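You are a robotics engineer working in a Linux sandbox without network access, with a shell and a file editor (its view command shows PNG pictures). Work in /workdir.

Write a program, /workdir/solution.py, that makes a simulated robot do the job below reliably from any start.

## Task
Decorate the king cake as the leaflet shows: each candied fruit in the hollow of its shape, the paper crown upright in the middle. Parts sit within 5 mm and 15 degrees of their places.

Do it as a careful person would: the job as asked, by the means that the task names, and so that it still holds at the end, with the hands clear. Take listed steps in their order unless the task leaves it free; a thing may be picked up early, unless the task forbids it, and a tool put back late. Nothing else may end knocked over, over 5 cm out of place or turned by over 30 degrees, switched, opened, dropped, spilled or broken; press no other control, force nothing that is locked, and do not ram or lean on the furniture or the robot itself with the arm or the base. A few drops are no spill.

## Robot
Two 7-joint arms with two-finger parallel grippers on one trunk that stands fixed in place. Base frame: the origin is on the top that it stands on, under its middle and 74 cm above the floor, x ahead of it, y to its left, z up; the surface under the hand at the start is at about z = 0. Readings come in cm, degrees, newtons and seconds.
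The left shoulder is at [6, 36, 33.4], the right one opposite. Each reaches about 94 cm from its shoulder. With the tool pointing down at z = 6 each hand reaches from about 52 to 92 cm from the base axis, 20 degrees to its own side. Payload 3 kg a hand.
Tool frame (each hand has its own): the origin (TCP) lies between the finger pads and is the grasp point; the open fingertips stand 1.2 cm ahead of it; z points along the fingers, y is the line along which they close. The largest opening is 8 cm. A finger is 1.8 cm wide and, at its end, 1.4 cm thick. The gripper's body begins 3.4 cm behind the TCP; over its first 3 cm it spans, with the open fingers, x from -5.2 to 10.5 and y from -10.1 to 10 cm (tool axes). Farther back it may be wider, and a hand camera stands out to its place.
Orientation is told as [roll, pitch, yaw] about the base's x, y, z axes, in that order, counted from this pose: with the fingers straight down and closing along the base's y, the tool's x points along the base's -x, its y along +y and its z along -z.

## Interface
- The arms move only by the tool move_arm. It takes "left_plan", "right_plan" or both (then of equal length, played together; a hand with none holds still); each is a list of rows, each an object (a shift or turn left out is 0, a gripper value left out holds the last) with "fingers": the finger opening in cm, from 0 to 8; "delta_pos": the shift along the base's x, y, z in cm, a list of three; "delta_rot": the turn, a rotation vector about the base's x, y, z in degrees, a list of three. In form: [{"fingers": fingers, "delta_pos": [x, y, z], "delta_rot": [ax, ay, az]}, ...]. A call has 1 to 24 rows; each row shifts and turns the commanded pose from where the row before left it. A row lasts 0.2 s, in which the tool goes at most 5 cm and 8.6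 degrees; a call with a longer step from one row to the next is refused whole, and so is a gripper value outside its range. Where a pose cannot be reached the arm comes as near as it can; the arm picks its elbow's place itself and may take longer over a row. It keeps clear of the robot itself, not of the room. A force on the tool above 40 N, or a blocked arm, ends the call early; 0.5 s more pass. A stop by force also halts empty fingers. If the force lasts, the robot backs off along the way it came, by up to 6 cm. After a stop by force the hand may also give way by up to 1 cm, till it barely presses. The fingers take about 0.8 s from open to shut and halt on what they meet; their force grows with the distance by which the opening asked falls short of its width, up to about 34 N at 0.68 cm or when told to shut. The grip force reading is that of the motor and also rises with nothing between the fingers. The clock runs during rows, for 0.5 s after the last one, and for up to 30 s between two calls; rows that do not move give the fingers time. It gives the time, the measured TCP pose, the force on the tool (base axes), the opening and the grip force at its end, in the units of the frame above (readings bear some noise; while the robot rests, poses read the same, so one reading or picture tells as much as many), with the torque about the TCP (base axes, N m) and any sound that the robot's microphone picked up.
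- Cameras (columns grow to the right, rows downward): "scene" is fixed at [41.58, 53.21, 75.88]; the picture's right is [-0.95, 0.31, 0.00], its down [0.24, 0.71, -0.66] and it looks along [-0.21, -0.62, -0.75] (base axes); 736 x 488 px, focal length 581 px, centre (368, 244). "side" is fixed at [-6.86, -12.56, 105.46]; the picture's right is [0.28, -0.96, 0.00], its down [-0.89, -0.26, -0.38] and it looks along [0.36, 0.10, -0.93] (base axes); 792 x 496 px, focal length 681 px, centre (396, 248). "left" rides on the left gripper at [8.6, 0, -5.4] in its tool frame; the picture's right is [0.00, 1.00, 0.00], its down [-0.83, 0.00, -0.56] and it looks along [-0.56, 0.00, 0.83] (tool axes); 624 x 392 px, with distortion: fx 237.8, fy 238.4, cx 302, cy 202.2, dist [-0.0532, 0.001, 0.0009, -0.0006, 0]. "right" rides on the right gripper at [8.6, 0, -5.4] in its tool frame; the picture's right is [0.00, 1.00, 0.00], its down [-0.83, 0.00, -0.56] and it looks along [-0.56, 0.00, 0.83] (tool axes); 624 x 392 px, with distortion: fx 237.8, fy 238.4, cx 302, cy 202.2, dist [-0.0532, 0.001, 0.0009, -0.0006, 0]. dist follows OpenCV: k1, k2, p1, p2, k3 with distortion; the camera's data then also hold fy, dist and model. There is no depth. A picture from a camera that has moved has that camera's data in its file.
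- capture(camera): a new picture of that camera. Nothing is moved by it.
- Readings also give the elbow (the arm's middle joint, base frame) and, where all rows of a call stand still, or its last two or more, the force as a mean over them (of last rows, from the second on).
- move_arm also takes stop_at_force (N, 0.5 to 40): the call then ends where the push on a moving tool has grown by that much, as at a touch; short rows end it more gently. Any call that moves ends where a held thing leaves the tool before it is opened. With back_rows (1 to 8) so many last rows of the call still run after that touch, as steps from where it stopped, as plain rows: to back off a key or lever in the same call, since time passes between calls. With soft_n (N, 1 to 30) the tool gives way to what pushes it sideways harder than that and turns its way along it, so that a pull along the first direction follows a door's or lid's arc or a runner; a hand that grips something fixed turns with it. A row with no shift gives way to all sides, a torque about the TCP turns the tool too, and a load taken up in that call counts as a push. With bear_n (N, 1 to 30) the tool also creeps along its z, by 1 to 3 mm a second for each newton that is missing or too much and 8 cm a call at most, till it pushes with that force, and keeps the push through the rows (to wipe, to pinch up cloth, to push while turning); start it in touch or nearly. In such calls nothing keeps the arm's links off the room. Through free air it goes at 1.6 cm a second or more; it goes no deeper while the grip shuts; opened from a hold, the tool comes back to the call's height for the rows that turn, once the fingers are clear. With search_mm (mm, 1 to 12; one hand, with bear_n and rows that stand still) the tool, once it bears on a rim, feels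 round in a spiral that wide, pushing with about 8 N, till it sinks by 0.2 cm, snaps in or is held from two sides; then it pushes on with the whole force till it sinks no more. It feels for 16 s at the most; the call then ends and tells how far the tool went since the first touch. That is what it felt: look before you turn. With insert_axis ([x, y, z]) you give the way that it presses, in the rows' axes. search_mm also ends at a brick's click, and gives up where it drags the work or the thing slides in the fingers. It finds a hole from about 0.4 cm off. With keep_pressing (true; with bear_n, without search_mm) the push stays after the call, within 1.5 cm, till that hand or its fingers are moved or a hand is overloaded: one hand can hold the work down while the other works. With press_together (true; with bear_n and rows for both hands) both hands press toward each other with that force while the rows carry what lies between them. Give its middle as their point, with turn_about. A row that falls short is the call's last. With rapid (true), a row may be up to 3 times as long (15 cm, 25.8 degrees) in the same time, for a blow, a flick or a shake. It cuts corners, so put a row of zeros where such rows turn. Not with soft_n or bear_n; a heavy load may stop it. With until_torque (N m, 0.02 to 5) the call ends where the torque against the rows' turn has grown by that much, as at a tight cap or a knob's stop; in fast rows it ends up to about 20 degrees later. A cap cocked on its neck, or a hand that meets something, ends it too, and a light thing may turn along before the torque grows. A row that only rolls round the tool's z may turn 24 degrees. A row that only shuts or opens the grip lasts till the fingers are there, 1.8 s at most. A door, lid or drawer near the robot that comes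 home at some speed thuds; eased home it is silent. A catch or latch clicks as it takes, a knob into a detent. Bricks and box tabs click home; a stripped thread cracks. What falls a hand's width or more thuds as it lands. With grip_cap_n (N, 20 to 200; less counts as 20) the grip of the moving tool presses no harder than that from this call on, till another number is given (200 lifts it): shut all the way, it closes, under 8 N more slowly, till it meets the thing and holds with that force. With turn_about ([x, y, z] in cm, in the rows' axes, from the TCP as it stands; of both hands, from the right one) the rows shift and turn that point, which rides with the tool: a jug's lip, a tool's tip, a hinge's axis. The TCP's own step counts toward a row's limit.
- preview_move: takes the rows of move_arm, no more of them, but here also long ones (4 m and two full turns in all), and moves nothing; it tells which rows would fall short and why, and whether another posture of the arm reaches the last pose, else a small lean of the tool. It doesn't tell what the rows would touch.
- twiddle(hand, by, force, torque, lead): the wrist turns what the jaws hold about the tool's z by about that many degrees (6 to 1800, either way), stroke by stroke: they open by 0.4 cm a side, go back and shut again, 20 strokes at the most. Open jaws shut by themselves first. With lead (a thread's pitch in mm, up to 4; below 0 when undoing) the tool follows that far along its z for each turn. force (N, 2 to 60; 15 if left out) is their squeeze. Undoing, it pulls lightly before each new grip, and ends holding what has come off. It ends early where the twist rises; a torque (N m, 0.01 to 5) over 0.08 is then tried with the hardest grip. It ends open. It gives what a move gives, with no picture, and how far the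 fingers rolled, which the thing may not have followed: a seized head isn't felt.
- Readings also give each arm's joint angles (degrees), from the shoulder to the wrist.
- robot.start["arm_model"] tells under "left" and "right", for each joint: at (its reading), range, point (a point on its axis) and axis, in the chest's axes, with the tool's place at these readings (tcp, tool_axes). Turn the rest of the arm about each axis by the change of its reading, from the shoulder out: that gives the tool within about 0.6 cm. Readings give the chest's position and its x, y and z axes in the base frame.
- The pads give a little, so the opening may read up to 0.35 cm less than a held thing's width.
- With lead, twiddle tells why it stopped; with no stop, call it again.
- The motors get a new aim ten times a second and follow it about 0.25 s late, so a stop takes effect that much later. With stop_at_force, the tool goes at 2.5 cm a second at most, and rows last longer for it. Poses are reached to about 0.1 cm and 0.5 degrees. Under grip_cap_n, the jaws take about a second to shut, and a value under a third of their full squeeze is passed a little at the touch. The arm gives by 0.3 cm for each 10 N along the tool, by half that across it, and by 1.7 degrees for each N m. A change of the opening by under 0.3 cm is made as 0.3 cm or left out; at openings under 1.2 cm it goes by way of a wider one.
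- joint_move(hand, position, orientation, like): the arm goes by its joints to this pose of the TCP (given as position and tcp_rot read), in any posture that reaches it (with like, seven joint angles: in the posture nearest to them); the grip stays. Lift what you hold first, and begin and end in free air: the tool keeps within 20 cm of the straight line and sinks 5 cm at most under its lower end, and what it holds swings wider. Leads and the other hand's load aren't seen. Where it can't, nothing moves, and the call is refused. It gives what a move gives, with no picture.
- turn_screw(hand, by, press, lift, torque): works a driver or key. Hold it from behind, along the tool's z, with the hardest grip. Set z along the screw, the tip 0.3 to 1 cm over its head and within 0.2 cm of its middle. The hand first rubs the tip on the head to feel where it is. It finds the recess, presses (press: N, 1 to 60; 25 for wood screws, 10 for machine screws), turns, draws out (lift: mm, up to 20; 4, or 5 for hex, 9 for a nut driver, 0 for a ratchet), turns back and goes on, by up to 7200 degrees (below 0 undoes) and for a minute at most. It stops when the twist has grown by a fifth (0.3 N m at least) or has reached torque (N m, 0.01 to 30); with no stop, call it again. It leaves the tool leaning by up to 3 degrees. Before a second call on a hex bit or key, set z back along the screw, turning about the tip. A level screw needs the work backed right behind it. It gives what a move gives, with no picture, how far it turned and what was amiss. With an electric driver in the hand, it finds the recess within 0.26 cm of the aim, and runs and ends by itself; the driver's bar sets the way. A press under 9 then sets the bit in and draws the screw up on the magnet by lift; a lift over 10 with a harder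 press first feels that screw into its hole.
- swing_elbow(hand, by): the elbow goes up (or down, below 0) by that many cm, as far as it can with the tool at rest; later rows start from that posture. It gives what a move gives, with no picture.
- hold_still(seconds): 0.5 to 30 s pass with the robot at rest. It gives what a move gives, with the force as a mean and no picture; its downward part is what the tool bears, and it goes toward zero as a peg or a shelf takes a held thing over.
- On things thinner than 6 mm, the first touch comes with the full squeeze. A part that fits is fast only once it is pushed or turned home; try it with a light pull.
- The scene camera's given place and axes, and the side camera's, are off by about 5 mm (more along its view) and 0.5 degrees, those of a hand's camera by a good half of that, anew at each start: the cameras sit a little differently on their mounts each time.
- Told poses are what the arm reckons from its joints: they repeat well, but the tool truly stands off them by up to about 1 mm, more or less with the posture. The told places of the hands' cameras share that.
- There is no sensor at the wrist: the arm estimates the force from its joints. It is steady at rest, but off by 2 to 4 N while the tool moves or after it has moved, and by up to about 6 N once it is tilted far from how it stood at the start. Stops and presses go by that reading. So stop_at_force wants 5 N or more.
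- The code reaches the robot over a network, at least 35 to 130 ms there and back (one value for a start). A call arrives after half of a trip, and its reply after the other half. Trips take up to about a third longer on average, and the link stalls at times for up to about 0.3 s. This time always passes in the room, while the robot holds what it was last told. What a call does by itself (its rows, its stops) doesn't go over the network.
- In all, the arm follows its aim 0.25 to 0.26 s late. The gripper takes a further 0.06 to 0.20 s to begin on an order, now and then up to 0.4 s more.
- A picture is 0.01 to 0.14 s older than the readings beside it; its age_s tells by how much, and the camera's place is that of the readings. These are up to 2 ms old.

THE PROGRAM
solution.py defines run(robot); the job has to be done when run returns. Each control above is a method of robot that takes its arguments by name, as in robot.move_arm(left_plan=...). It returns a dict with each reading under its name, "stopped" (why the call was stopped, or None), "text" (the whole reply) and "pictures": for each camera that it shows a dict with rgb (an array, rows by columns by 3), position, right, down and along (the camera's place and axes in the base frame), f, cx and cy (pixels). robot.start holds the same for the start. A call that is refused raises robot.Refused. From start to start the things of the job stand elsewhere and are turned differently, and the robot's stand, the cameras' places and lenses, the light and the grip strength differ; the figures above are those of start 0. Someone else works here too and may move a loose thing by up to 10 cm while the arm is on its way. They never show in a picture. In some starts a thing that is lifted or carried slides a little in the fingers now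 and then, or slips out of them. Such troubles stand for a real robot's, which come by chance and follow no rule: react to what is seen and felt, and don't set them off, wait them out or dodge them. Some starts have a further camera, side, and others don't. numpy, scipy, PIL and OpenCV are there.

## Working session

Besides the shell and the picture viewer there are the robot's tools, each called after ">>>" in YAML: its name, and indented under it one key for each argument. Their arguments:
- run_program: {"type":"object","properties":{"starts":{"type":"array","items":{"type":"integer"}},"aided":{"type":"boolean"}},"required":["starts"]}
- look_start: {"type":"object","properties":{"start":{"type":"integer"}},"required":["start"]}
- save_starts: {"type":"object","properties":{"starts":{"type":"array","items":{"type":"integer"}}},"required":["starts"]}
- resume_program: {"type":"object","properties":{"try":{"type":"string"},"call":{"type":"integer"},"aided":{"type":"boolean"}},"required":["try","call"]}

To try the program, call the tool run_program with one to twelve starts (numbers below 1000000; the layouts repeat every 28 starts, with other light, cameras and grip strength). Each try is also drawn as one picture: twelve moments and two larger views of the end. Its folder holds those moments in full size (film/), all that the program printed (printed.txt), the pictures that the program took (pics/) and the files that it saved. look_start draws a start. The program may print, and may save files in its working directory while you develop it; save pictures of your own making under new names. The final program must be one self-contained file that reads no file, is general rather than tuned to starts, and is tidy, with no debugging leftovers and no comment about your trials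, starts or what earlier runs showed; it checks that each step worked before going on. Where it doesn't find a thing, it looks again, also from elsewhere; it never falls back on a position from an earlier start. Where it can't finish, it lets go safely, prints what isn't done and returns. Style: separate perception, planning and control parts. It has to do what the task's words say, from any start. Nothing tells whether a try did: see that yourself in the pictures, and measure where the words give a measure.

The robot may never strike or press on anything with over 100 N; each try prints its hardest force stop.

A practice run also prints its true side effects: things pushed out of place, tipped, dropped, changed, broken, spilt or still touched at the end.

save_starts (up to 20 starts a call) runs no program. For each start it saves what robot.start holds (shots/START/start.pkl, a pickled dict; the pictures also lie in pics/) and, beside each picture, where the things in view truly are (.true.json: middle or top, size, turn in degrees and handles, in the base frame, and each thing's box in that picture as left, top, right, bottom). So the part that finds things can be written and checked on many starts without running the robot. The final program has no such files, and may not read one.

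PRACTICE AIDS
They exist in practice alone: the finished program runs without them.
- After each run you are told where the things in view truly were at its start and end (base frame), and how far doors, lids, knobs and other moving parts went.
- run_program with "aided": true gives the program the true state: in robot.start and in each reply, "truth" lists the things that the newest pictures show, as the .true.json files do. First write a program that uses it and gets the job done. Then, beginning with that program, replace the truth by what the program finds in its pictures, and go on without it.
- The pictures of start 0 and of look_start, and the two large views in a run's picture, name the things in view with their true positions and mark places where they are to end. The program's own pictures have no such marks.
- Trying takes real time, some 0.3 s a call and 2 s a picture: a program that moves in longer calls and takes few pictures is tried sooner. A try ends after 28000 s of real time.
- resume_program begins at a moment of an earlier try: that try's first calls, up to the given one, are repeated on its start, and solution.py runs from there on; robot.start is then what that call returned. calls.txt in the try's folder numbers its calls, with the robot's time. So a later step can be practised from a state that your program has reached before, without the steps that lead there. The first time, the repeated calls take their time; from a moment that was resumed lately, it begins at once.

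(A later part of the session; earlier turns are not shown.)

>>> run_program:
  starts: [74,73,59]

```text
start 74: the program ran to its end; ended at 452 s after 303 calls; force stops 0; side effects: none; picture: runs/047_start74/film.png
truly, at the start (base frame, cm): candied orange middle [21.6, 33.6, 1.2], turned 17.0 degrees; candied cherry middle [25.8, -21.1, 1.4], turned -25.0 degrees; candied pumpkin strip middle [27.4, 27.2, 1.1], turned 9.0 degrees; candied fig middle [38.3, -17.0, 1.8], turned -35.0 degrees; candied orange middle [31.4, -22.3, 1.2], turned 10.0 degrees; candied cherry middle [32.8, 33.7, 1.4], turned 19.0 degrees; candied pumpkin strip middle [26.9, -14.5, 1.1], turned 13.0 degrees; candied fig middle [21.1, 27.2, 1.8], turned -15.0 degrees; candied orange middle [32.9, 27.0, 1.2], turned -16.0 degrees; candied cherry middle [27.2, 33.5, 1.4], turned -2.0 degrees; candied pumpkin strip middle [37.1, -23.4, 1.1], turned -34.0 degrees; candied fig middle [32.8, -15.7, 1.8], turned 6.0 degrees; paper crown middle [24.2, -39.5, 2.0], turned -84.0 degrees; leaflet middle [57.8, -0.4, 13.3], turned -89.0 degrees; fruit dish middle [31.9, -18.9, 0.6], turned -101.0 degrees
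truly, at the end (base frame, cm): candied orange middle [32.9, 14.1, 5.6], turned -119.0 degrees; candied cherry middle [35.8, 2.8, 5.8], turned -9.0 degrees; candied pumpkin strip middle [24.2, 14.6, 5.8], turned -59.0 degrees; candied fig middle [21.6, 10.9, 6.2], turned 11.0 degrees; candied orange middle [33.2, -0.6, 5.8], turned 115.0 degrees; candied cherry middle [21.6, 2.9, 5.8], turned -42.0 degrees; candied pumpkin strip middle [26.9, -14.5, 1.1], turned 13.0 degrees; candied fig middle [35.7, 11.2, 6.2], turned -90.0 degrees; candied orange middle [20.4, 6.8, 5.6], turned -8.0 degrees; candied cherry middle [28.6, 15.2, 5.8], turned -45.0 degrees; candied pumpkin strip middle [37.1, -23.4, 1.1], turned -34.0 degrees; candied fig middle [28.8, -1.3, 6.2], turned 22.0 degrees; paper crown middle [28.7, 7.0, 2.4], turned -166.0 degrees; leaflet middle [52.0, 84.0, 13.3], turned -90.0 degrees; fruit dish middle [31.9, -18.9, 0.6], turned -101.0 degrees
gain: no hand gets at the orange.
#246 Trying again: no hand gets at the orange.
#246 Trying again: no hand gets at the pumpkin strip.
#246 Trying again: no hand gets at the pumpkin strip.
#246 Trying again: no hand gets at the pumpkin strip.
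#246 Trying again: no hand gets at the pumpkin strip.
#246 Trying again: no hand gets at the pumpkin strip.
#246 Trying again: no hand gets at the pumpkin strip.
#246 Trying again: no hand gets at the pumpkin strip.
#246 Trying again: no hand gets at the pumpkin strip.
#246 Trying again: no hand gets at the pumpkin strip.
#246 Trying again: no hand gets at the pumpkin strip.
#246 Trying again: no hand gets at the pumpkin strip.
#246 Trying again: no hand gets at the pumpkin strip.
#246 Trying again: no hand gets at the pumpkin strip.
#246 Trying again: no hand gets at the pumpkin strip.
#291 examined orange True 0.46 0.09
#294 examined pumpkin strip True 0.61 0.0
#294 Trying again: no hand gets at the orange.
#294 Trying again: no hand gets at the orange.
#294 Trying again: no hand gets at the orange.
#294 Trying again: no hand gets at the orange.
#294 Trying again: no hand gets at the orange.
#294 Trying again: no hand gets at the orange.
#294 Trying again: no hand gets at the orange.
#294 Trying again: no hand gets at the orange.
#294 Trying again: no hand gets at the orange.
#294 Trying again: no hand gets at the orange.
#294 Trying again: no hand gets at the orange.
#294 Trying again: no hand gets at the orange.
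#294 Trying again: no hand gets at the orange.
#294 Trying again: no hand gets at the orange.
#294 Trying again: no hand gets at the pumpkin strip.
#294 Trying again: no hand gets at the pumpkin strip.
#294 Trying again: no hand gets at the pumpkin strip.
#294 Trying again: no hand gets at the pumpkin strip.
#294 Trying again: no hand gets at the pumpkin strip.
#294 Trying again: no hand gets at the pumpkin strip.
#294 Trying again: no hand gets at the pumpkin strip.
#294 Trying again: no hand gets at the pumpkin strip.
#294 Trying again: no hand gets at the pumpkin strip.
#294 Trying again: no hand gets at the pumpkin strip.
#294 Trying again: no hand gets at the pumpkin strip.
#294 Trying again: no hand gets at the pumpkin strip.
#294 Trying again: no hand gets at the pumpkin strip.
#294 Trying again: no hand gets at the pumpkin strip.
#299 examined orange True 0.53 0.07
#302 examined pumpkin strip True 0.61 0.02
#303 Not done: 1 x orange.
#303 Not done: 3 x pumpkin strip.
#303 pics 116 cpu 76 sim 451.6

start 73: the program ran to its end; ended at 422 s after 318 calls; force stops 0; side effects: none; picture: runs/047_start73/film.png
truly, at the start (base frame, cm): candied orange middle [16.8, 24.7, 1.2], turned 22.0 degrees; candied cherry middle [29.6, -30.6, 1.4], turned -14.0 degrees; candied pumpkin strip middle [23.1, 18.8, 1.1], turned 13.0 degrees; candied fig middle [41.1, -24.1, 1.8], turned -24.0 degrees; candied orange middle [35.3, -30.6, 1.2], turned 22.0 degrees; candied cherry middle [27.9, 25.7, 1.4], turned 24.0 degrees; candied pumpkin strip middle [29.4, -23.9, 1.1], turned 24.0 degrees; candied fig middle [16.8, 18.3, 1.8], turned -11.0 degrees; candied orange middle [28.5, 19.1, 1.2], turned -11.0 degrees; candied cherry middle [22.4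, 25.0, 1.4], turned 3.0 degrees; candied pumpkin strip middle [41.2, -30.6, 1.1], turned -22.0 degrees; candied fig middle [35.4, -23.9, 1.8], turned 17.0 degrees; paper crown middle [49.7, -41.7, 2.0], turned -176.0 degrees; leaflet middle [62.0, 1.5, 13.3], turned -88.0 degrees; fruit dish middle [35.2, -27.3, 0.6], turned -89.0 degrees; king cake middle [33.7, -3.0, 2.8], turned -90.0 degrees
truly, at the end (base frame, cm): candied orange middle [37.8, -10.2, 5.6], turned -66.0 degrees; candied cherry middle [26.5, -7.4, 5.8], turned 1.0 degrees; candied pumpkin strip middle [29.3, 4.5, 5.8], turned -59.0 degrees; candied fig middle [33.8, -11.2, 6.2], turned 22.0 degrees; candied orange middle [25.3, -3.0, 5.6], turned 6.0 degrees; candied cherry middle [40.9, -7.1, 5.8], turned -21.0 degrees; candied pumpkin strip middle [29.4, -23.9, 1.1], turned 24.0 degrees; candied fig middle [26.6, 1.0, 6.2], turned -26.0 degrees; candied orange middle [37.9, 4.1, 5.6], turned -114.0 degrees; candied cherry middle [33.7, 5.2, 5.8], turned -43.0 degrees; candied pumpkin strip middle [41.9, -2.9, 5.6], turned 0.0 degrees; candied fig middle [40.8, 1.0, 6.2], turned 34.0 degrees; paper crown middle [33.7, -3.2, 2.4], turned -121.0 degrees; cinnamon shaker middle [34.7, 50.5, 4.1], turned -90.0 degrees; leaflet middle [57.0, 74.0, 13.3], turned -90.0 degrees; silver sieve middle [34.2, 60.0, 1.2], turned -90.0 degrees
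#82 examined orange True 0.16 0.23
#82 nudged orange
#94 examined orange True 0.2 0.15
#94 nudged orange
#174 examined pumpkin strip True 0.52 0.0
#174 Trying again: no hand gets at the pumpkin strip.
#174 Trying again: no hand gets at the pumpkin strip.
#174 Trying again: no hand gets at the pumpkin strip.
#174 Trying again: no hand gets at the pumpkin strip.
#174 Trying again: no hand gets at the pumpkin strip.
#174 Trying again: no hand gets at the pumpkin strip.
#174 Trying again: no hand gets at the pumpkin strip.
#174 Trying again: no hand gets at the pumpkin strip.
#174 Trying again: no hand gets at the pumpkin strip.
#174 Trying again: no hand gets at the pumpkin strip.
#174 Trying again: no hand gets at the pumpkin strip.
#174 Trying again: no hand gets at the pumpkin strip.
#289 examined pumpkin strip True 0.49 0.02
#289 Trying again: no hand gets at the pumpkin strip.
#289 Trying again: no hand gets at the pumpkin strip.
#289 Trying again: no hand gets at the pumpkin strip.
#289 Trying again: no hand gets at the pumpkin strip.
#289 Trying again: no hand gets at the pumpkin strip.
#289 Trying again: no hand gets at the pumpkin strip.
#289 Trying again: no hand gets at the pumpkin strip.
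#289 Trying again: no hand gets at the pumpkin strip.
#289 Trying again: no hand gets at the pumpkin strip.
#289 Trying again: no hand gets at the pumpkin strip.
#289 Trying again: no hand gets at the pumpkin strip.
#289 Trying again: no hand gets at the pumpkin strip.
#289 Trying again: no hand gets at the pumpkin strip.
#289 Trying again: no hand gets at the pumpkin strip.
#313 examined pumpkin strip True 0.53 0.0
#313 Trying again: no hand gets at the pumpkin strip.
#313 Trying again: no hand gets at the pumpkin strip.
#313 Trying again: no hand gets at the pumpkin strip.
#313 Trying again: no hand gets at the pumpkin strip.
#313 Trying again: no hand gets at the pumpkin strip.
#313 Trying again: no hand gets at the pumpkin strip.
#313 Trying again: no hand gets at the pumpkin strip.
#313 Trying again: no hand gets at the pumpkin strip.
#313 Trying again: no hand gets at the pumpkin strip.
#313 Trying again: no hand gets at the pumpkin strip.
#313 Trying again: no hand gets at the pumpkin strip.
#313 Trying again: no hand gets at the pumpkin strip.
#313 Trying again: no hand gets at the pumpkin strip.
#313 Trying again: no hand gets at the pumpkin strip.
#317 examined pumpkin strip True 0.52 0.01
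#318 Not done: 2 x pumpkin strip.
#318 pics 117 cpu 49 sim 422.4

start 59: the program ran to its end; ended at 473 s after 331 calls; force stops 0; side effects: none; picture: runs/047_start59/film.png
truly, at the start (base frame, cm): candied orange middle [19.8, 30.1, 1.2], turned 38.0 degrees; candied cherry middle [28.1, -26.6, 1.4], turned -11.0 degrees; candied pumpkin strip middle [27.5, 26.0, 1.1], turned 29.0 degrees; candied fig middle [39.2, -19.5, 1.8], turned -20.0 degrees; candied orange middle [33.8, -26.3, 1.2], turned 25.0 degrees; candied cherry middle [30.3, 34.1, 1.4], turned 40.0 degrees; candied pumpkin strip middle [27.5, -19.9, 1.1], turned 27.0 degrees; candied fig middle [21.6, 23.9, 1.8], turned 5.0 degrees; candied orange middle [32.7, 27.8, 1.2], turned 5.0 degrees; candied cherry middle [25.2, 31.9, 1.4], turned 19.0 degrees; candied pumpkin strip middle [39.7, -26.0, 1.1], turned -19.0 degrees; candied fig middle [33.5, -19.6, 1.8], turned 21.0 degrees; paper crown middle [9.2, -14.8, 2.0], turned -113.0 degrees; leaflet middle [61.4, -7.6, 13.3], turned -88.0 degrees; fruit dish middle [33.5, -22.9, 0.6], turned -86.0 degrees; king cake middle [33.7, 2.0, 2.8], turned -90.0 degrees
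truly, at the end (base frame, cm): candied orange middle [25.6, 1.9, 5.6], turned -178.0 degrees; candied cherry middle [40.8, -2.2, 5.8], turned 3.0 degrees; candied pumpkin strip middle [29.3, 9.5, 5.8], turned -60.0 degrees; candied fig middle [33.7, -6.3, 6.2], turned -5.0 degrees; candied orange middle [38.1, -5.5, 5.7], turned 111.0 degrees; candied cherry middle [33.6, 10.2, 5.8], turned 9.0 degrees; candied pumpkin strip middle [27.5, -19.9, 1.1], turned 27.0 degrees; candied fig middle [26.6, 6.0, 6.2], turned -25.0 degrees; candied orange middle [37.8, 9.1, 5.6], turned -115.0 degrees; candied cherry middle [26.6, -2.3, 5.8], turned -9.0 degrees; candied pumpkin strip middle [42.0, 2.0, 5.6], turned 0.0 degrees; candied fig middle [40.7, 6.1, 6.2], turned 36.0 degrees; paper crown middle [33.8, 2.1, 2.4], turned -120.0 degrees; cinnamon shaker middle [34.7, 55.5, 4.1], turned -90.0 degrees; silver sieve middle [34.2, 65.0, 1.2], turned -90.0 degrees; brown cap middle [25.2, 56.0, 0.8], turned 90.0 degrees
9 examined orange True 0.37 0.16
#292 examined pumpkin strip True 0.49 0.02
#292 Trying again: no hand gets at the pumpkin strip.
#292 Trying again: no hand gets at the pumpkin strip.
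#292 Trying again: no hand gets at the pumpkin strip.
#292 Trying again: no hand gets at the pumpkin strip.
#292 Trying again: no hand gets at the pumpkin strip.
#292 Trying again: no hand gets at the pumpkin strip.
#292 Trying again: no hand gets at the pumpkin strip.
#292 Trying again: no hand gets at the pumpkin strip.
#292 Trying again: no hand gets at the pumpkin strip.
#292 Trying again: no hand gets at the pumpkin strip.
#292 Trying again: no hand gets at the pumpkin strip.
#292 Trying again: no hand gets at the pumpkin strip.
#292 Trying again: no hand gets at the pumpkin strip.
#292 Trying again: no hand gets at the pumpkin strip.
#317 examined orange True 0.41 0.14
#320 examined pumpkin strip True 0.4 0.02
#323 examined fig True 0.18 0.0
#323 Trying again: no hand gets at the orange.
#323 Trying again: no hand gets at the orange.
#323 Trying again: no hand gets at the orange.
#323 Trying again: no hand gets at the orange.
#323 Trying again: no hand gets at the orange.
#323 Trying again: no hand gets at the orange.
#323 Trying again: no hand gets at the orange.
#323 Trying again: no hand gets at the orange.
#323 Trying again: no hand gets at the orange.
#323 Trying again: no hand gets at the orange.
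#323 Trying again: no hand gets at the orange.
#323 Trying again: no hand gets at the orange.
#323 Trying again: no hand gets at the orange.
#323 Trying again: no hand gets at the orange.
#323 Trying again: no hand gets at the pumpkin strip.
#323 Trying again: no hand gets at the pumpkin strip.
#323 Trying again: no hand gets at the pumpkin strip.
#323 Trying again: no hand gets at the pumpkin strip.
#323 Trying again: no hand gets at the pumpkin strip.
#323 Trying again: no hand gets at the pumpkin strip.
#323 Trying again: no hand gets at the pumpkin strip.
#323 Trying again: no hand gets at the pumpkin strip.
#323 Trying again: no hand gets at the pumpkin strip.
#323 Trying again: no hand gets at the pumpkin strip.
#323 Trying again: no hand gets at the pumpkin strip.
#323 Trying again: no hand gets at the pumpkin strip.
#323 Trying again: no hand gets at the pumpkin strip.
#323 Trying again: no hand gets at the pumpkin strip.
#327 examined orange True 0.34 0.14
#330 examined pumpkin strip True 0.45 0.02
#331 Not done: 2 x pumpkin strip.
#331 pics 125 cpu 64 sim 472.8
```

```bash
cd /workdir && ls && wc -l src/*.py && cat dev/build.sh && cat /tmp/bench.py
```

```text
__pycache__
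dev
pics
runs
shots
solution.py
src
start0
   294 src/a_common.py
   543 src/b_perception.py
   692 src/c_planning.py
   124 src/d_control.py
   422 src/e_job.py
  2075 total
#!/bin/bash
# usage: build.sh final | dev
cd /workdir; cat src/*.py > solution.py
[ $1 = dev ] && cat dev/hooks.py >> solution.py
python3 -m py_compile solution.py && wc -l solution.py

_plain_reaches = Planner.reaches
def _reaches(self, target, holds, placing, without, dodges=PLAIN):
    if not placing and target.kind is ORANGE and target.foot[0] > 24 and target.foot[2] < 1 and self.scene.dish_under(target.foot):
        dodges = CROOKED[2:]
    return _plain_reaches(self, target, holds, placing, without, dodges)
Planner.reaches = _reaches
_plain_release = Reach.release_pose
def _release(self, load, seat):
    p, r = _plain_release(self, load, seat)
    return p + (0.58 * seat.rot[:, 0] if seat.kind is STRIP and seat.foot[2] > 4 and seat.foot[0] < 33 else 0), r
Reach.release_pose = _release
```

```bash
cd /workdir && cat src/e_job.py
```

```text
# ======================================================================================
# The job
# ======================================================================================

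TRIES_PER_STEP = 14
TRIES_PER_PLACE = 5
OVERVIEW_DISTANCE = 40.0
TABLE_VIEW_DISTANCE = 30.0
CAKE_VIEW_DISTANCES = (28.0, 24.0, 20.0)
CLOSE_VIEW_DISTANCE = 18.0
NEARLY_SHUT = 0.4


class Rig:
    """The robot in its scene: it goes by the planner's routes and takes views for the perception."""

    def __init__(self, robot):
        self.start = robot.start
        self.scene = Scene()
        self.hands = Hands(robot)
        self.planner = Planner(robot.start, self.scene)
        self.eyes = Perception(self.scene, robot.start)
        self.scene.arm_feet = tuple(arm.shoulder[:2] for arm in self.planner.arms.values())
        self.loads = {}     # the part that a hand holds, in its tool frame

    def look(self, camera):
        return self.eyes.view(self.hands.picture(camera), camera, self.hands.reply)

    def travel(self, hand, goal):
        """Brings the arm into a posture along a clear route."""
        if np.abs(self.hands.posture(hand) - goal).max() < 0.06:
            return
        points = hand_points(self.hands.opening(hand), self.loads.get(hand))
        stops = self.planner.route(hand, self.hands.posture(hand), goal, self.hands.posture(other_hand(hand)), points)
        if stops is None:
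            raise Blocked(f"the {hand} arm has no clear route")
        for stop in stops:
            try:
                self.swing(hand, stop)
            except Blocked:
                self.planner.shun(hand, stop)
                raise

    def swing(self, hand, goal, splits=2):
        """A straight joint move. What the robot refuses is made in halves, and at last along a straight line."""
        _, _, position, rot = self.planner.arms[hand].frames(goal)
        try:
            self.hands.joint_move(hand, position[0], rot[0], goal)
        except Declined:
            if splits:
                self.swing(hand, (self.hands.posture(hand) + goal) / 2, splits - 1)
                self.swing(hand, goal, splits - 1)
            else:
                self.hands.move(hand, position, rot[0])

    def park(self, hand):
        self.travel(hand, self.planner.rest[hand])

    def rise(self, hand, level):
        position, _ = self.hands.aims[hand]
        if position[2] < level - 0.3:
            with suppress(Mishap):
                self.hands.move(hand, [np.append(position[:2], level)])

    def look_from(self, hand, viewpoints):
        """A view from the first of the viewpoints that the arm gets to, and that viewpoint's bearing."""
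        for _, bearing, posture in viewpoints[:4]:
            with suppress(Blocked):
                self.park(other_hand(hand))
                self.travel(hand, posture)
                return self.look(hand), bearing
        raise Mishap(f"the {hand} hand has no place to look from")

    def look_at(self, point, distance, hands=None):
        """A view of the point from the hand that has it easiest."""
        options = {hand: self.planner.viewpoints(hand, point, distance) for hand in hands or self.planner.working_hands}
        hand = min(options, key=lambda hand: options[hand][0][0] if options[hand] else np.inf)
        return self.look_from(hand, options[hand])[0]

    @property
    def cake_middle(self):
        return np.append(self.scene.cake.xy, CAKE_TOP)


class Survey(Rig):
    """Finds the things of the job."""

    def survey(self):
        views = [self.eyes.view(self.start["pictures"][hand], hand, self.start) for hand in HANDS]
        for hand in HANDS:
            self.rise(hand, HIGH_LEVEL)
            views.append(self.look(hand))
        self.map_table(views)
        for hand in HANDS:
            with suppress(Blocked):
                self.park(hand)
        parked = [self.look(camera) for camera in self.start["pictures"]]
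        views += parked + [self.find_cake(parked)]
        self.map_table(views)
        self.enlist_hands([], views)
        if not self.planner.working_hands:
            raise Mishap("no hand gets a good view of the cake")
        for side in (1, -1):
            with suppress(Mishap):
                views.append(self.look_at(np.append(self.scene.cake.xy + [0, 29 * side], 0), TABLE_VIEW_DISTANCE))
        self.map_table(views)
        for view in views[:-3:-1]:
            self.eyes.spot_parts(view)

    def map_table(self, views):
        self.eyes.map_table(views)
        self.planner.choose_rest()

    def find_cake(self, views):
        """Looks for the cake in the views, then along the table, till a view from above confirms it. Gives that."""
        for lookout in [None, *self.planner.lookouts(np.array([30.0, 0.0, 0.0]))]:
            with suppress(Mishap):
                if lookout is not None:
                    views = [self.look_at(lookout, OVERVIEW_DISTANCE)]
                if self.eyes.find_cake(views):
                    overview = self.look_at(self.cake_middle, OVERVIEW_DISTANCE)
                    if self.eyes.find_cake([overview], self.scene.cake):
                        return overview
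            self.scene.cake = None
        raise Mishap("the cake is not to be seen")

    def enlist_hands(self, calibrated, views):
        """Only a hand whose camera is calibrated is given work."""
        self.planner.working_hands = [hand for hand in HANDS if hand in calibrated or self.calibrate(hand, views)]

    def calibrate(self, hand, views):
        """Fits the cake and the hand's camera to views from bearings as far apart as the arm allows."""
        bearings = []

        def price(viewpoint):
            return viewpoint[0] - 2.5 * min((abs(wrap(viewpoint[1] - bearing)) for bearing in bearings), default=0)

        for distance in CAKE_VIEW_DISTANCES:
            with suppress(Mishap):
                viewpoints = self.planner.viewpoints(hand, self.cake_middle, distance)
                view, bearing = self.look_from(hand, sorted(viewpoints, key=price))
                views.append(view)
                if self.eyes.fit_cake(view, calibrate=True):
                    bearings.append(bearing)
        return len(bearings) >= 2

    def follow_cake(self, hands=None):
        """Looks at the cake from above and, if it has moved, takes its pose anew. Gives the view."""
        for distance in (CAKE_VIEW_DISTANCES[1], TABLE_VIEW_DISTANCE, OVERVIEW_DISTANCE):
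            view = self.look_at(self.cake_middle, distance, hands)
            if not self.eyes.cake_has_moved(view):
                return view
            if self.eyes.find_cake([view], self.scene.cake) and self.eyes.fit_cake(view, calibrate=False):
                return view
        raise Mishap("the cake is not to be seen")

    def look_round(self, point):
        view = self.look_at(point, TABLE_VIEW_DISTANCE - 4)
        self.eyes.follow_dishes(view)
        self.eyes.spot_parts(view)

    def search(self, kind, near):
        """Looks round the table, beginning at a point, till there is a part of the kind for each empty seat."""
        for point in self.planner.lookouts(near):
            if len(self.scene.loose_parts(kind)) >= len(self.scene.empty_seats(kind)):
                return
            with suppress(Mishap):
                self.look_round(point)


class Job(Survey):
    """Works through the leaflet's steps and checks each of them."""

    def __init__(self, robot):
        super().__init__(robot)
        self.last_seen = {}     # for each kind, where the part that was handled last has been

    # ---- taking a part ---------------------------------------------------------------

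    def choose_transfer(self, kind):
        postures = {hand: self.hands.posture(hand) for hand in HANDS}
        task = self.scene.loose_parts(kind), self.scene.empty_seats(kind), postures
        for option in self.planner.options(*task):
            if self.planner.has_routes(option, postures[option.pick.hold.hand]):
                return option
        return None

    def pick_up(self, part, reach):
        """Closes in on the part, looking at each stage, and lifts it."""
        hand, kind = reach.hold.hand, part.kind
        self.last_seen[kind] = part.foot
        self.park(other_hand(hand))
        self.hands.set_fingers(hand, reach.opening)
        self.travel(hand, reach.posture)
        self.sight(part, reach, leeway=1.2)
        position, rot = reach.pose(part)
        above = max(kind.height, FIG.height) + 0.5 - kind.grip_level
        self.hands.move(hand, [np.append(position[:2], self.hands.aims[hand][0][2]), position + above * UP], rot)
        self.sight(part, reach, leeway=0.8)
        position, rot = reach.pose(part)
        self.hands.move(hand, [position + above * UP, position], rot, feel=True)
        if not self.eyes.is_there(self.look(hand), part):
            raise Mishap(f"the {kind.name} is not between the fingers")
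        self.hands.grip_gently(hand, kind, reach.hold.span(kind))
        self.loads[hand] = reach.hold.load(part, self.hands.pose(hand))
        self.scene.parts.remove(part)
        self.hands.move(hand, [hover_over(position, kind)], step=2.0)
        self.check_load(self.look(hand), hand)

    def sight(self, part, reach, leeway):
        """Looks at the part and its neighbours again, and makes sure that the reach still suits."""
        hand = reach.hold.hand
        view = self.look(hand)
        if not self.eyes.measure(view, part, leeway):
            self.scene.parts.remove(part)
            self.rise(hand, HOVER + 2)
            self.look_round(part.foot)
            raise Mishap(f"the {part.kind.name} is not where it was")
        self.eyes.spot_parts(view, but=part)
        if not self.planner.is_clear(reach, part):
            raise Mishap(f"there is no room for the fingers at the {part.kind.name}")

    def check_load(self, view, hand):
        """Makes sure that the hand still holds its part, and measures how it lies in the fingers now."""
        load = self.loads[hand]
        seen = self.eyes.measure_held(view, self.hands.pose(hand), load)
        if not (self.hands.is_holding(hand) or seen and load.kind is CROWN):
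            del self.loads[hand]
            self.track_fall(load.kind, self.hands.pose(hand)[0] * [1, 1, 0])
            raise Mishap(f"the {load.kind.name} has slipped out of the fingers")
        self.loads[hand] = seen or load

    def track_fall(self, kind, point):
        """Notes where a part fell. On the cake, where no search would find it, it is looked for at once."""
        self.last_seen[kind] = point
        if self.scene.is_on_cake(point):
            part = Part(kind, point + self.scene.level_under(point) * UP, np.eye(3))
            self.scene.parts.append(part)
            self.examine(part)

    # ---- setting it down -------------------------------------------------------------

    def deliver(self, hand, seat, reach):
        """Sets the held part down as planned or, failing that, in another way or place."""
        watch_cake = True
        for _ in range(TRIES_PER_PLACE):
            try:
                return self.set_down(hand, seat, reach, watch_cake)
            except Mishap as mishap:
                if hand not in self.loads:
                    raise
                self.rise(hand, HOVER + 2)
                self.check_load(self.look(hand), hand)
                print(f"Trying again: {mishap}.")
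                if isinstance(mishap, Blocked):
                    self.planner.shun(hand, reach.posture)
                elif not isinstance(mishap, Slipped):
                    self.follow_cake([hand])
                    watch_cake = False
                seat, reach = next(self.planner.places_for(seat, reach.hold), (seat, reach))
        raise Mishap(f"the {seat.kind.name} could not be set down")

    def set_down(self, hand, seat, reach, watch_cake):
        self.travel(hand, reach.posture)
        position, rot = self.aim_load(hand, seat, reach, watch_cake)
        self.hands.move(hand, [np.append(position[:2], self.hands.aims[hand][0][2]), position + 1.2 * UP], rot, 1.5)
        position, rot = self.aim_load(hand, seat, reach, watch_cake=False)
        self.hands.move(hand, [position + 1.2 * UP, position], rot, feel=True)
        self.hands.set_fingers(hand, reach.opening)
        part = replace(seat, doubt=0.15)
        if seat.kind is CROWN:
            part.rot = turn_z(replace(seat, rot=rot @ self.loads[hand].rot).yaw)
        self.scene.parts.append(part)
        self.last_seen[seat.kind] = seat.foot
        del self.loads[hand]
        self.hands.move(hand, [hover_over(position, seat.kind) + UP], step=1.5)
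        if not (self.eyes.measure(self.look(hand), part) and part.sits_in(seat)):
            self.examine(part)

    def aim_load(self, hand, seat, reach, watch_cake):
        """Looks at the held part and the cake. Gives the pose in which to let the part go."""
        view = self.look(hand)
        self.check_load(view, hand)
        if watch_cake and seat in self.scene.seats and self.eyes.cake_has_moved(view):
            raise Mishap("the cake is not where it was")
        return reach.release_pose(self.loads[hand], seat)

    def examine(self, part):
        """Measures a doubtful part from close above, and forgets it if it is not there."""
        view = self.look_at(part.middle, CLOSE_VIEW_DISTANCE)
        part.doubt = np.inf
        if not self.eyes.measure(view, part, 1.5, np.pi / 2):
            self.scene.parts.remove(part)
            self.eyes.spot_parts(view)

    def nudge(self, part, seat):
        """Shifts and turns a part into its place without lifting it: a fruit by its top, the crown from inside."""
        kind = part.kind
        for reach in self.planner.nudges(part, seat)[:4]:
            hand, loose = reach.hold.hand, NEARLY_SHUT if kind is CROWN else reach.opening
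            with suppress(Blocked):
                self.park(other_hand(hand))
                self.hands.set_fingers(hand, loose)
                self.travel(hand, reach.posture)
                break
        else:
            raise Mishap(f"no hand gets at the {kind.name}")
        position, rot = reach.pose(seat.shifted_to(part))
        with suppress(Mishap):
            self.hands.move(hand, [np.append(position[:2], self.hands.aims[hand][0][2]), position], rot, feel=True)
            if kind is CROWN:
                self.hands.set_fingers(hand, reach.opening)
            else:
                self.hands.grip_gently(hand, kind, kind.width)
            position, rot = reach.pose(seat)
            self.hands.move(hand, [position], rot, step=0.3, feel=True)
            part.foot = seat.foot
        self.hands.set_fingers(hand, loose)
        self.rise(hand, HOVER + 2)
        self.examine(part)

    def let_go(self, hand):
        """Lowers what the hand still holds onto the table, off the cake, and lets go."""
        position, rot = self.hands.pose(hand)
        load = self.loads.pop(hand)
        foot = place = position + rot @ load.foot
        with suppress(Mishap):
            if self.scene.is_on_cake(foot):
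                place = min((spot.foot for spot in self.planner.free_spots(load.kind)),
                            key=lambda spot: np.linalg.norm(spot - foot), default=foot)
            way = [np.append(place[:2], level) + position - foot for level in (foot[2], self.scene.level_under(place))]
            self.hands.move(hand, way, feel=True)
        self.hands.set_fingers(hand, self.hands.opening(hand) + 0.7)
        self.last_seen[load.kind] = place * [1, 1, 0]

    def recover(self):
        """Leaves both hands empty and up."""
        for hand in HANDS:
            if hand in self.loads:
                with suppress(Mishap):
                    self.rise(hand, HOVER)
                    self.check_load(self.look(hand), hand)
                    self.let_go(hand)
            self.rise(hand, HOVER + 2)

    # ---- the whole -------------------------------------------------------------------

    def carry_out(self, transfer):
        hand = transfer.pick.hold.hand
        try:
            self.pick_up(transfer.part, transfer.pick)
        except Blocked:
            self.planner.shun(hand, transfer.pick.posture)
            raise
        self.deliver(hand, transfer.seat, transfer.place)

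    def do_step(self, kind):
        """Brings parts of the kind to their seats till all are filled, or nothing more can be done."""
        looked_again = False
        for _ in range(TRIES_PER_STEP):
            self.search(kind, self.last_seen.get(kind, self.cake_middle - [0, 45, CAKE_TOP]))
            parts, seats = self.scene.loose_parts(kind), self.scene.empty_seats(kind)
            if not (parts and seats):
                return
            nearest = min(parts, key=lambda part: part.misfit(seats[0]))
            try:
                if near_misses := self.scene.near_misses(kind):
                    self.nudge(*near_misses[0])
                elif transfer := self.choose_transfer(kind):
                    self.carry_out(transfer)
                elif not looked_again:
                    looked_again = True
                    self.enlist_hands(self.planner.working_hands, [])
                    self.look_round(nearest.foot)
                else:
                    print(f"No hand can bring the {kind.name} to its place now.")
                    return
            except Mishap as mishap:
                print(f"Trying again: {mishap}.")
                self.recover()

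    def inspect(self):
        """Checks from above that all that was set down on the cake still sits in its place."""
        view = self.follow_cake()
        for part in self.eyes.landmark_parts():
            if not (self.eyes.measure(view, part, 0.5) and self.scene.is_seated(part)):
                self.examine(part)

    def undone(self):
        return [kind for kind in LEAFLET_STEPS if self.scene.empty_seats(kind)]

    def decorate(self):
        self.survey()
        for steps in (FRUITS, LEAFLET_STEPS, LEAFLET_STEPS):
            for kind in steps:
                self.do_step(kind)
            with suppress(Mishap):
                self.inspect()
            if not self.undone():
                return

    def run(self):
        try:
            self.decorate()
        except Mishap as mishap:
            print(f"Giving up: {mishap}.")
        self.recover()
        for hand in HANDS:
            with suppress(Blocked):
                self.park(hand)
        for kind in self.undone():
            print(f"Not done: {len(self.scene.empty_seats(kind))} x {kind.name}.")
        if not self.scene.seats:
            print("Not done: nothing is on the cake.")
        elif not self.undone():
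            print("The cake is decorated.")


def run(robot):
    Job(robot).run()
```

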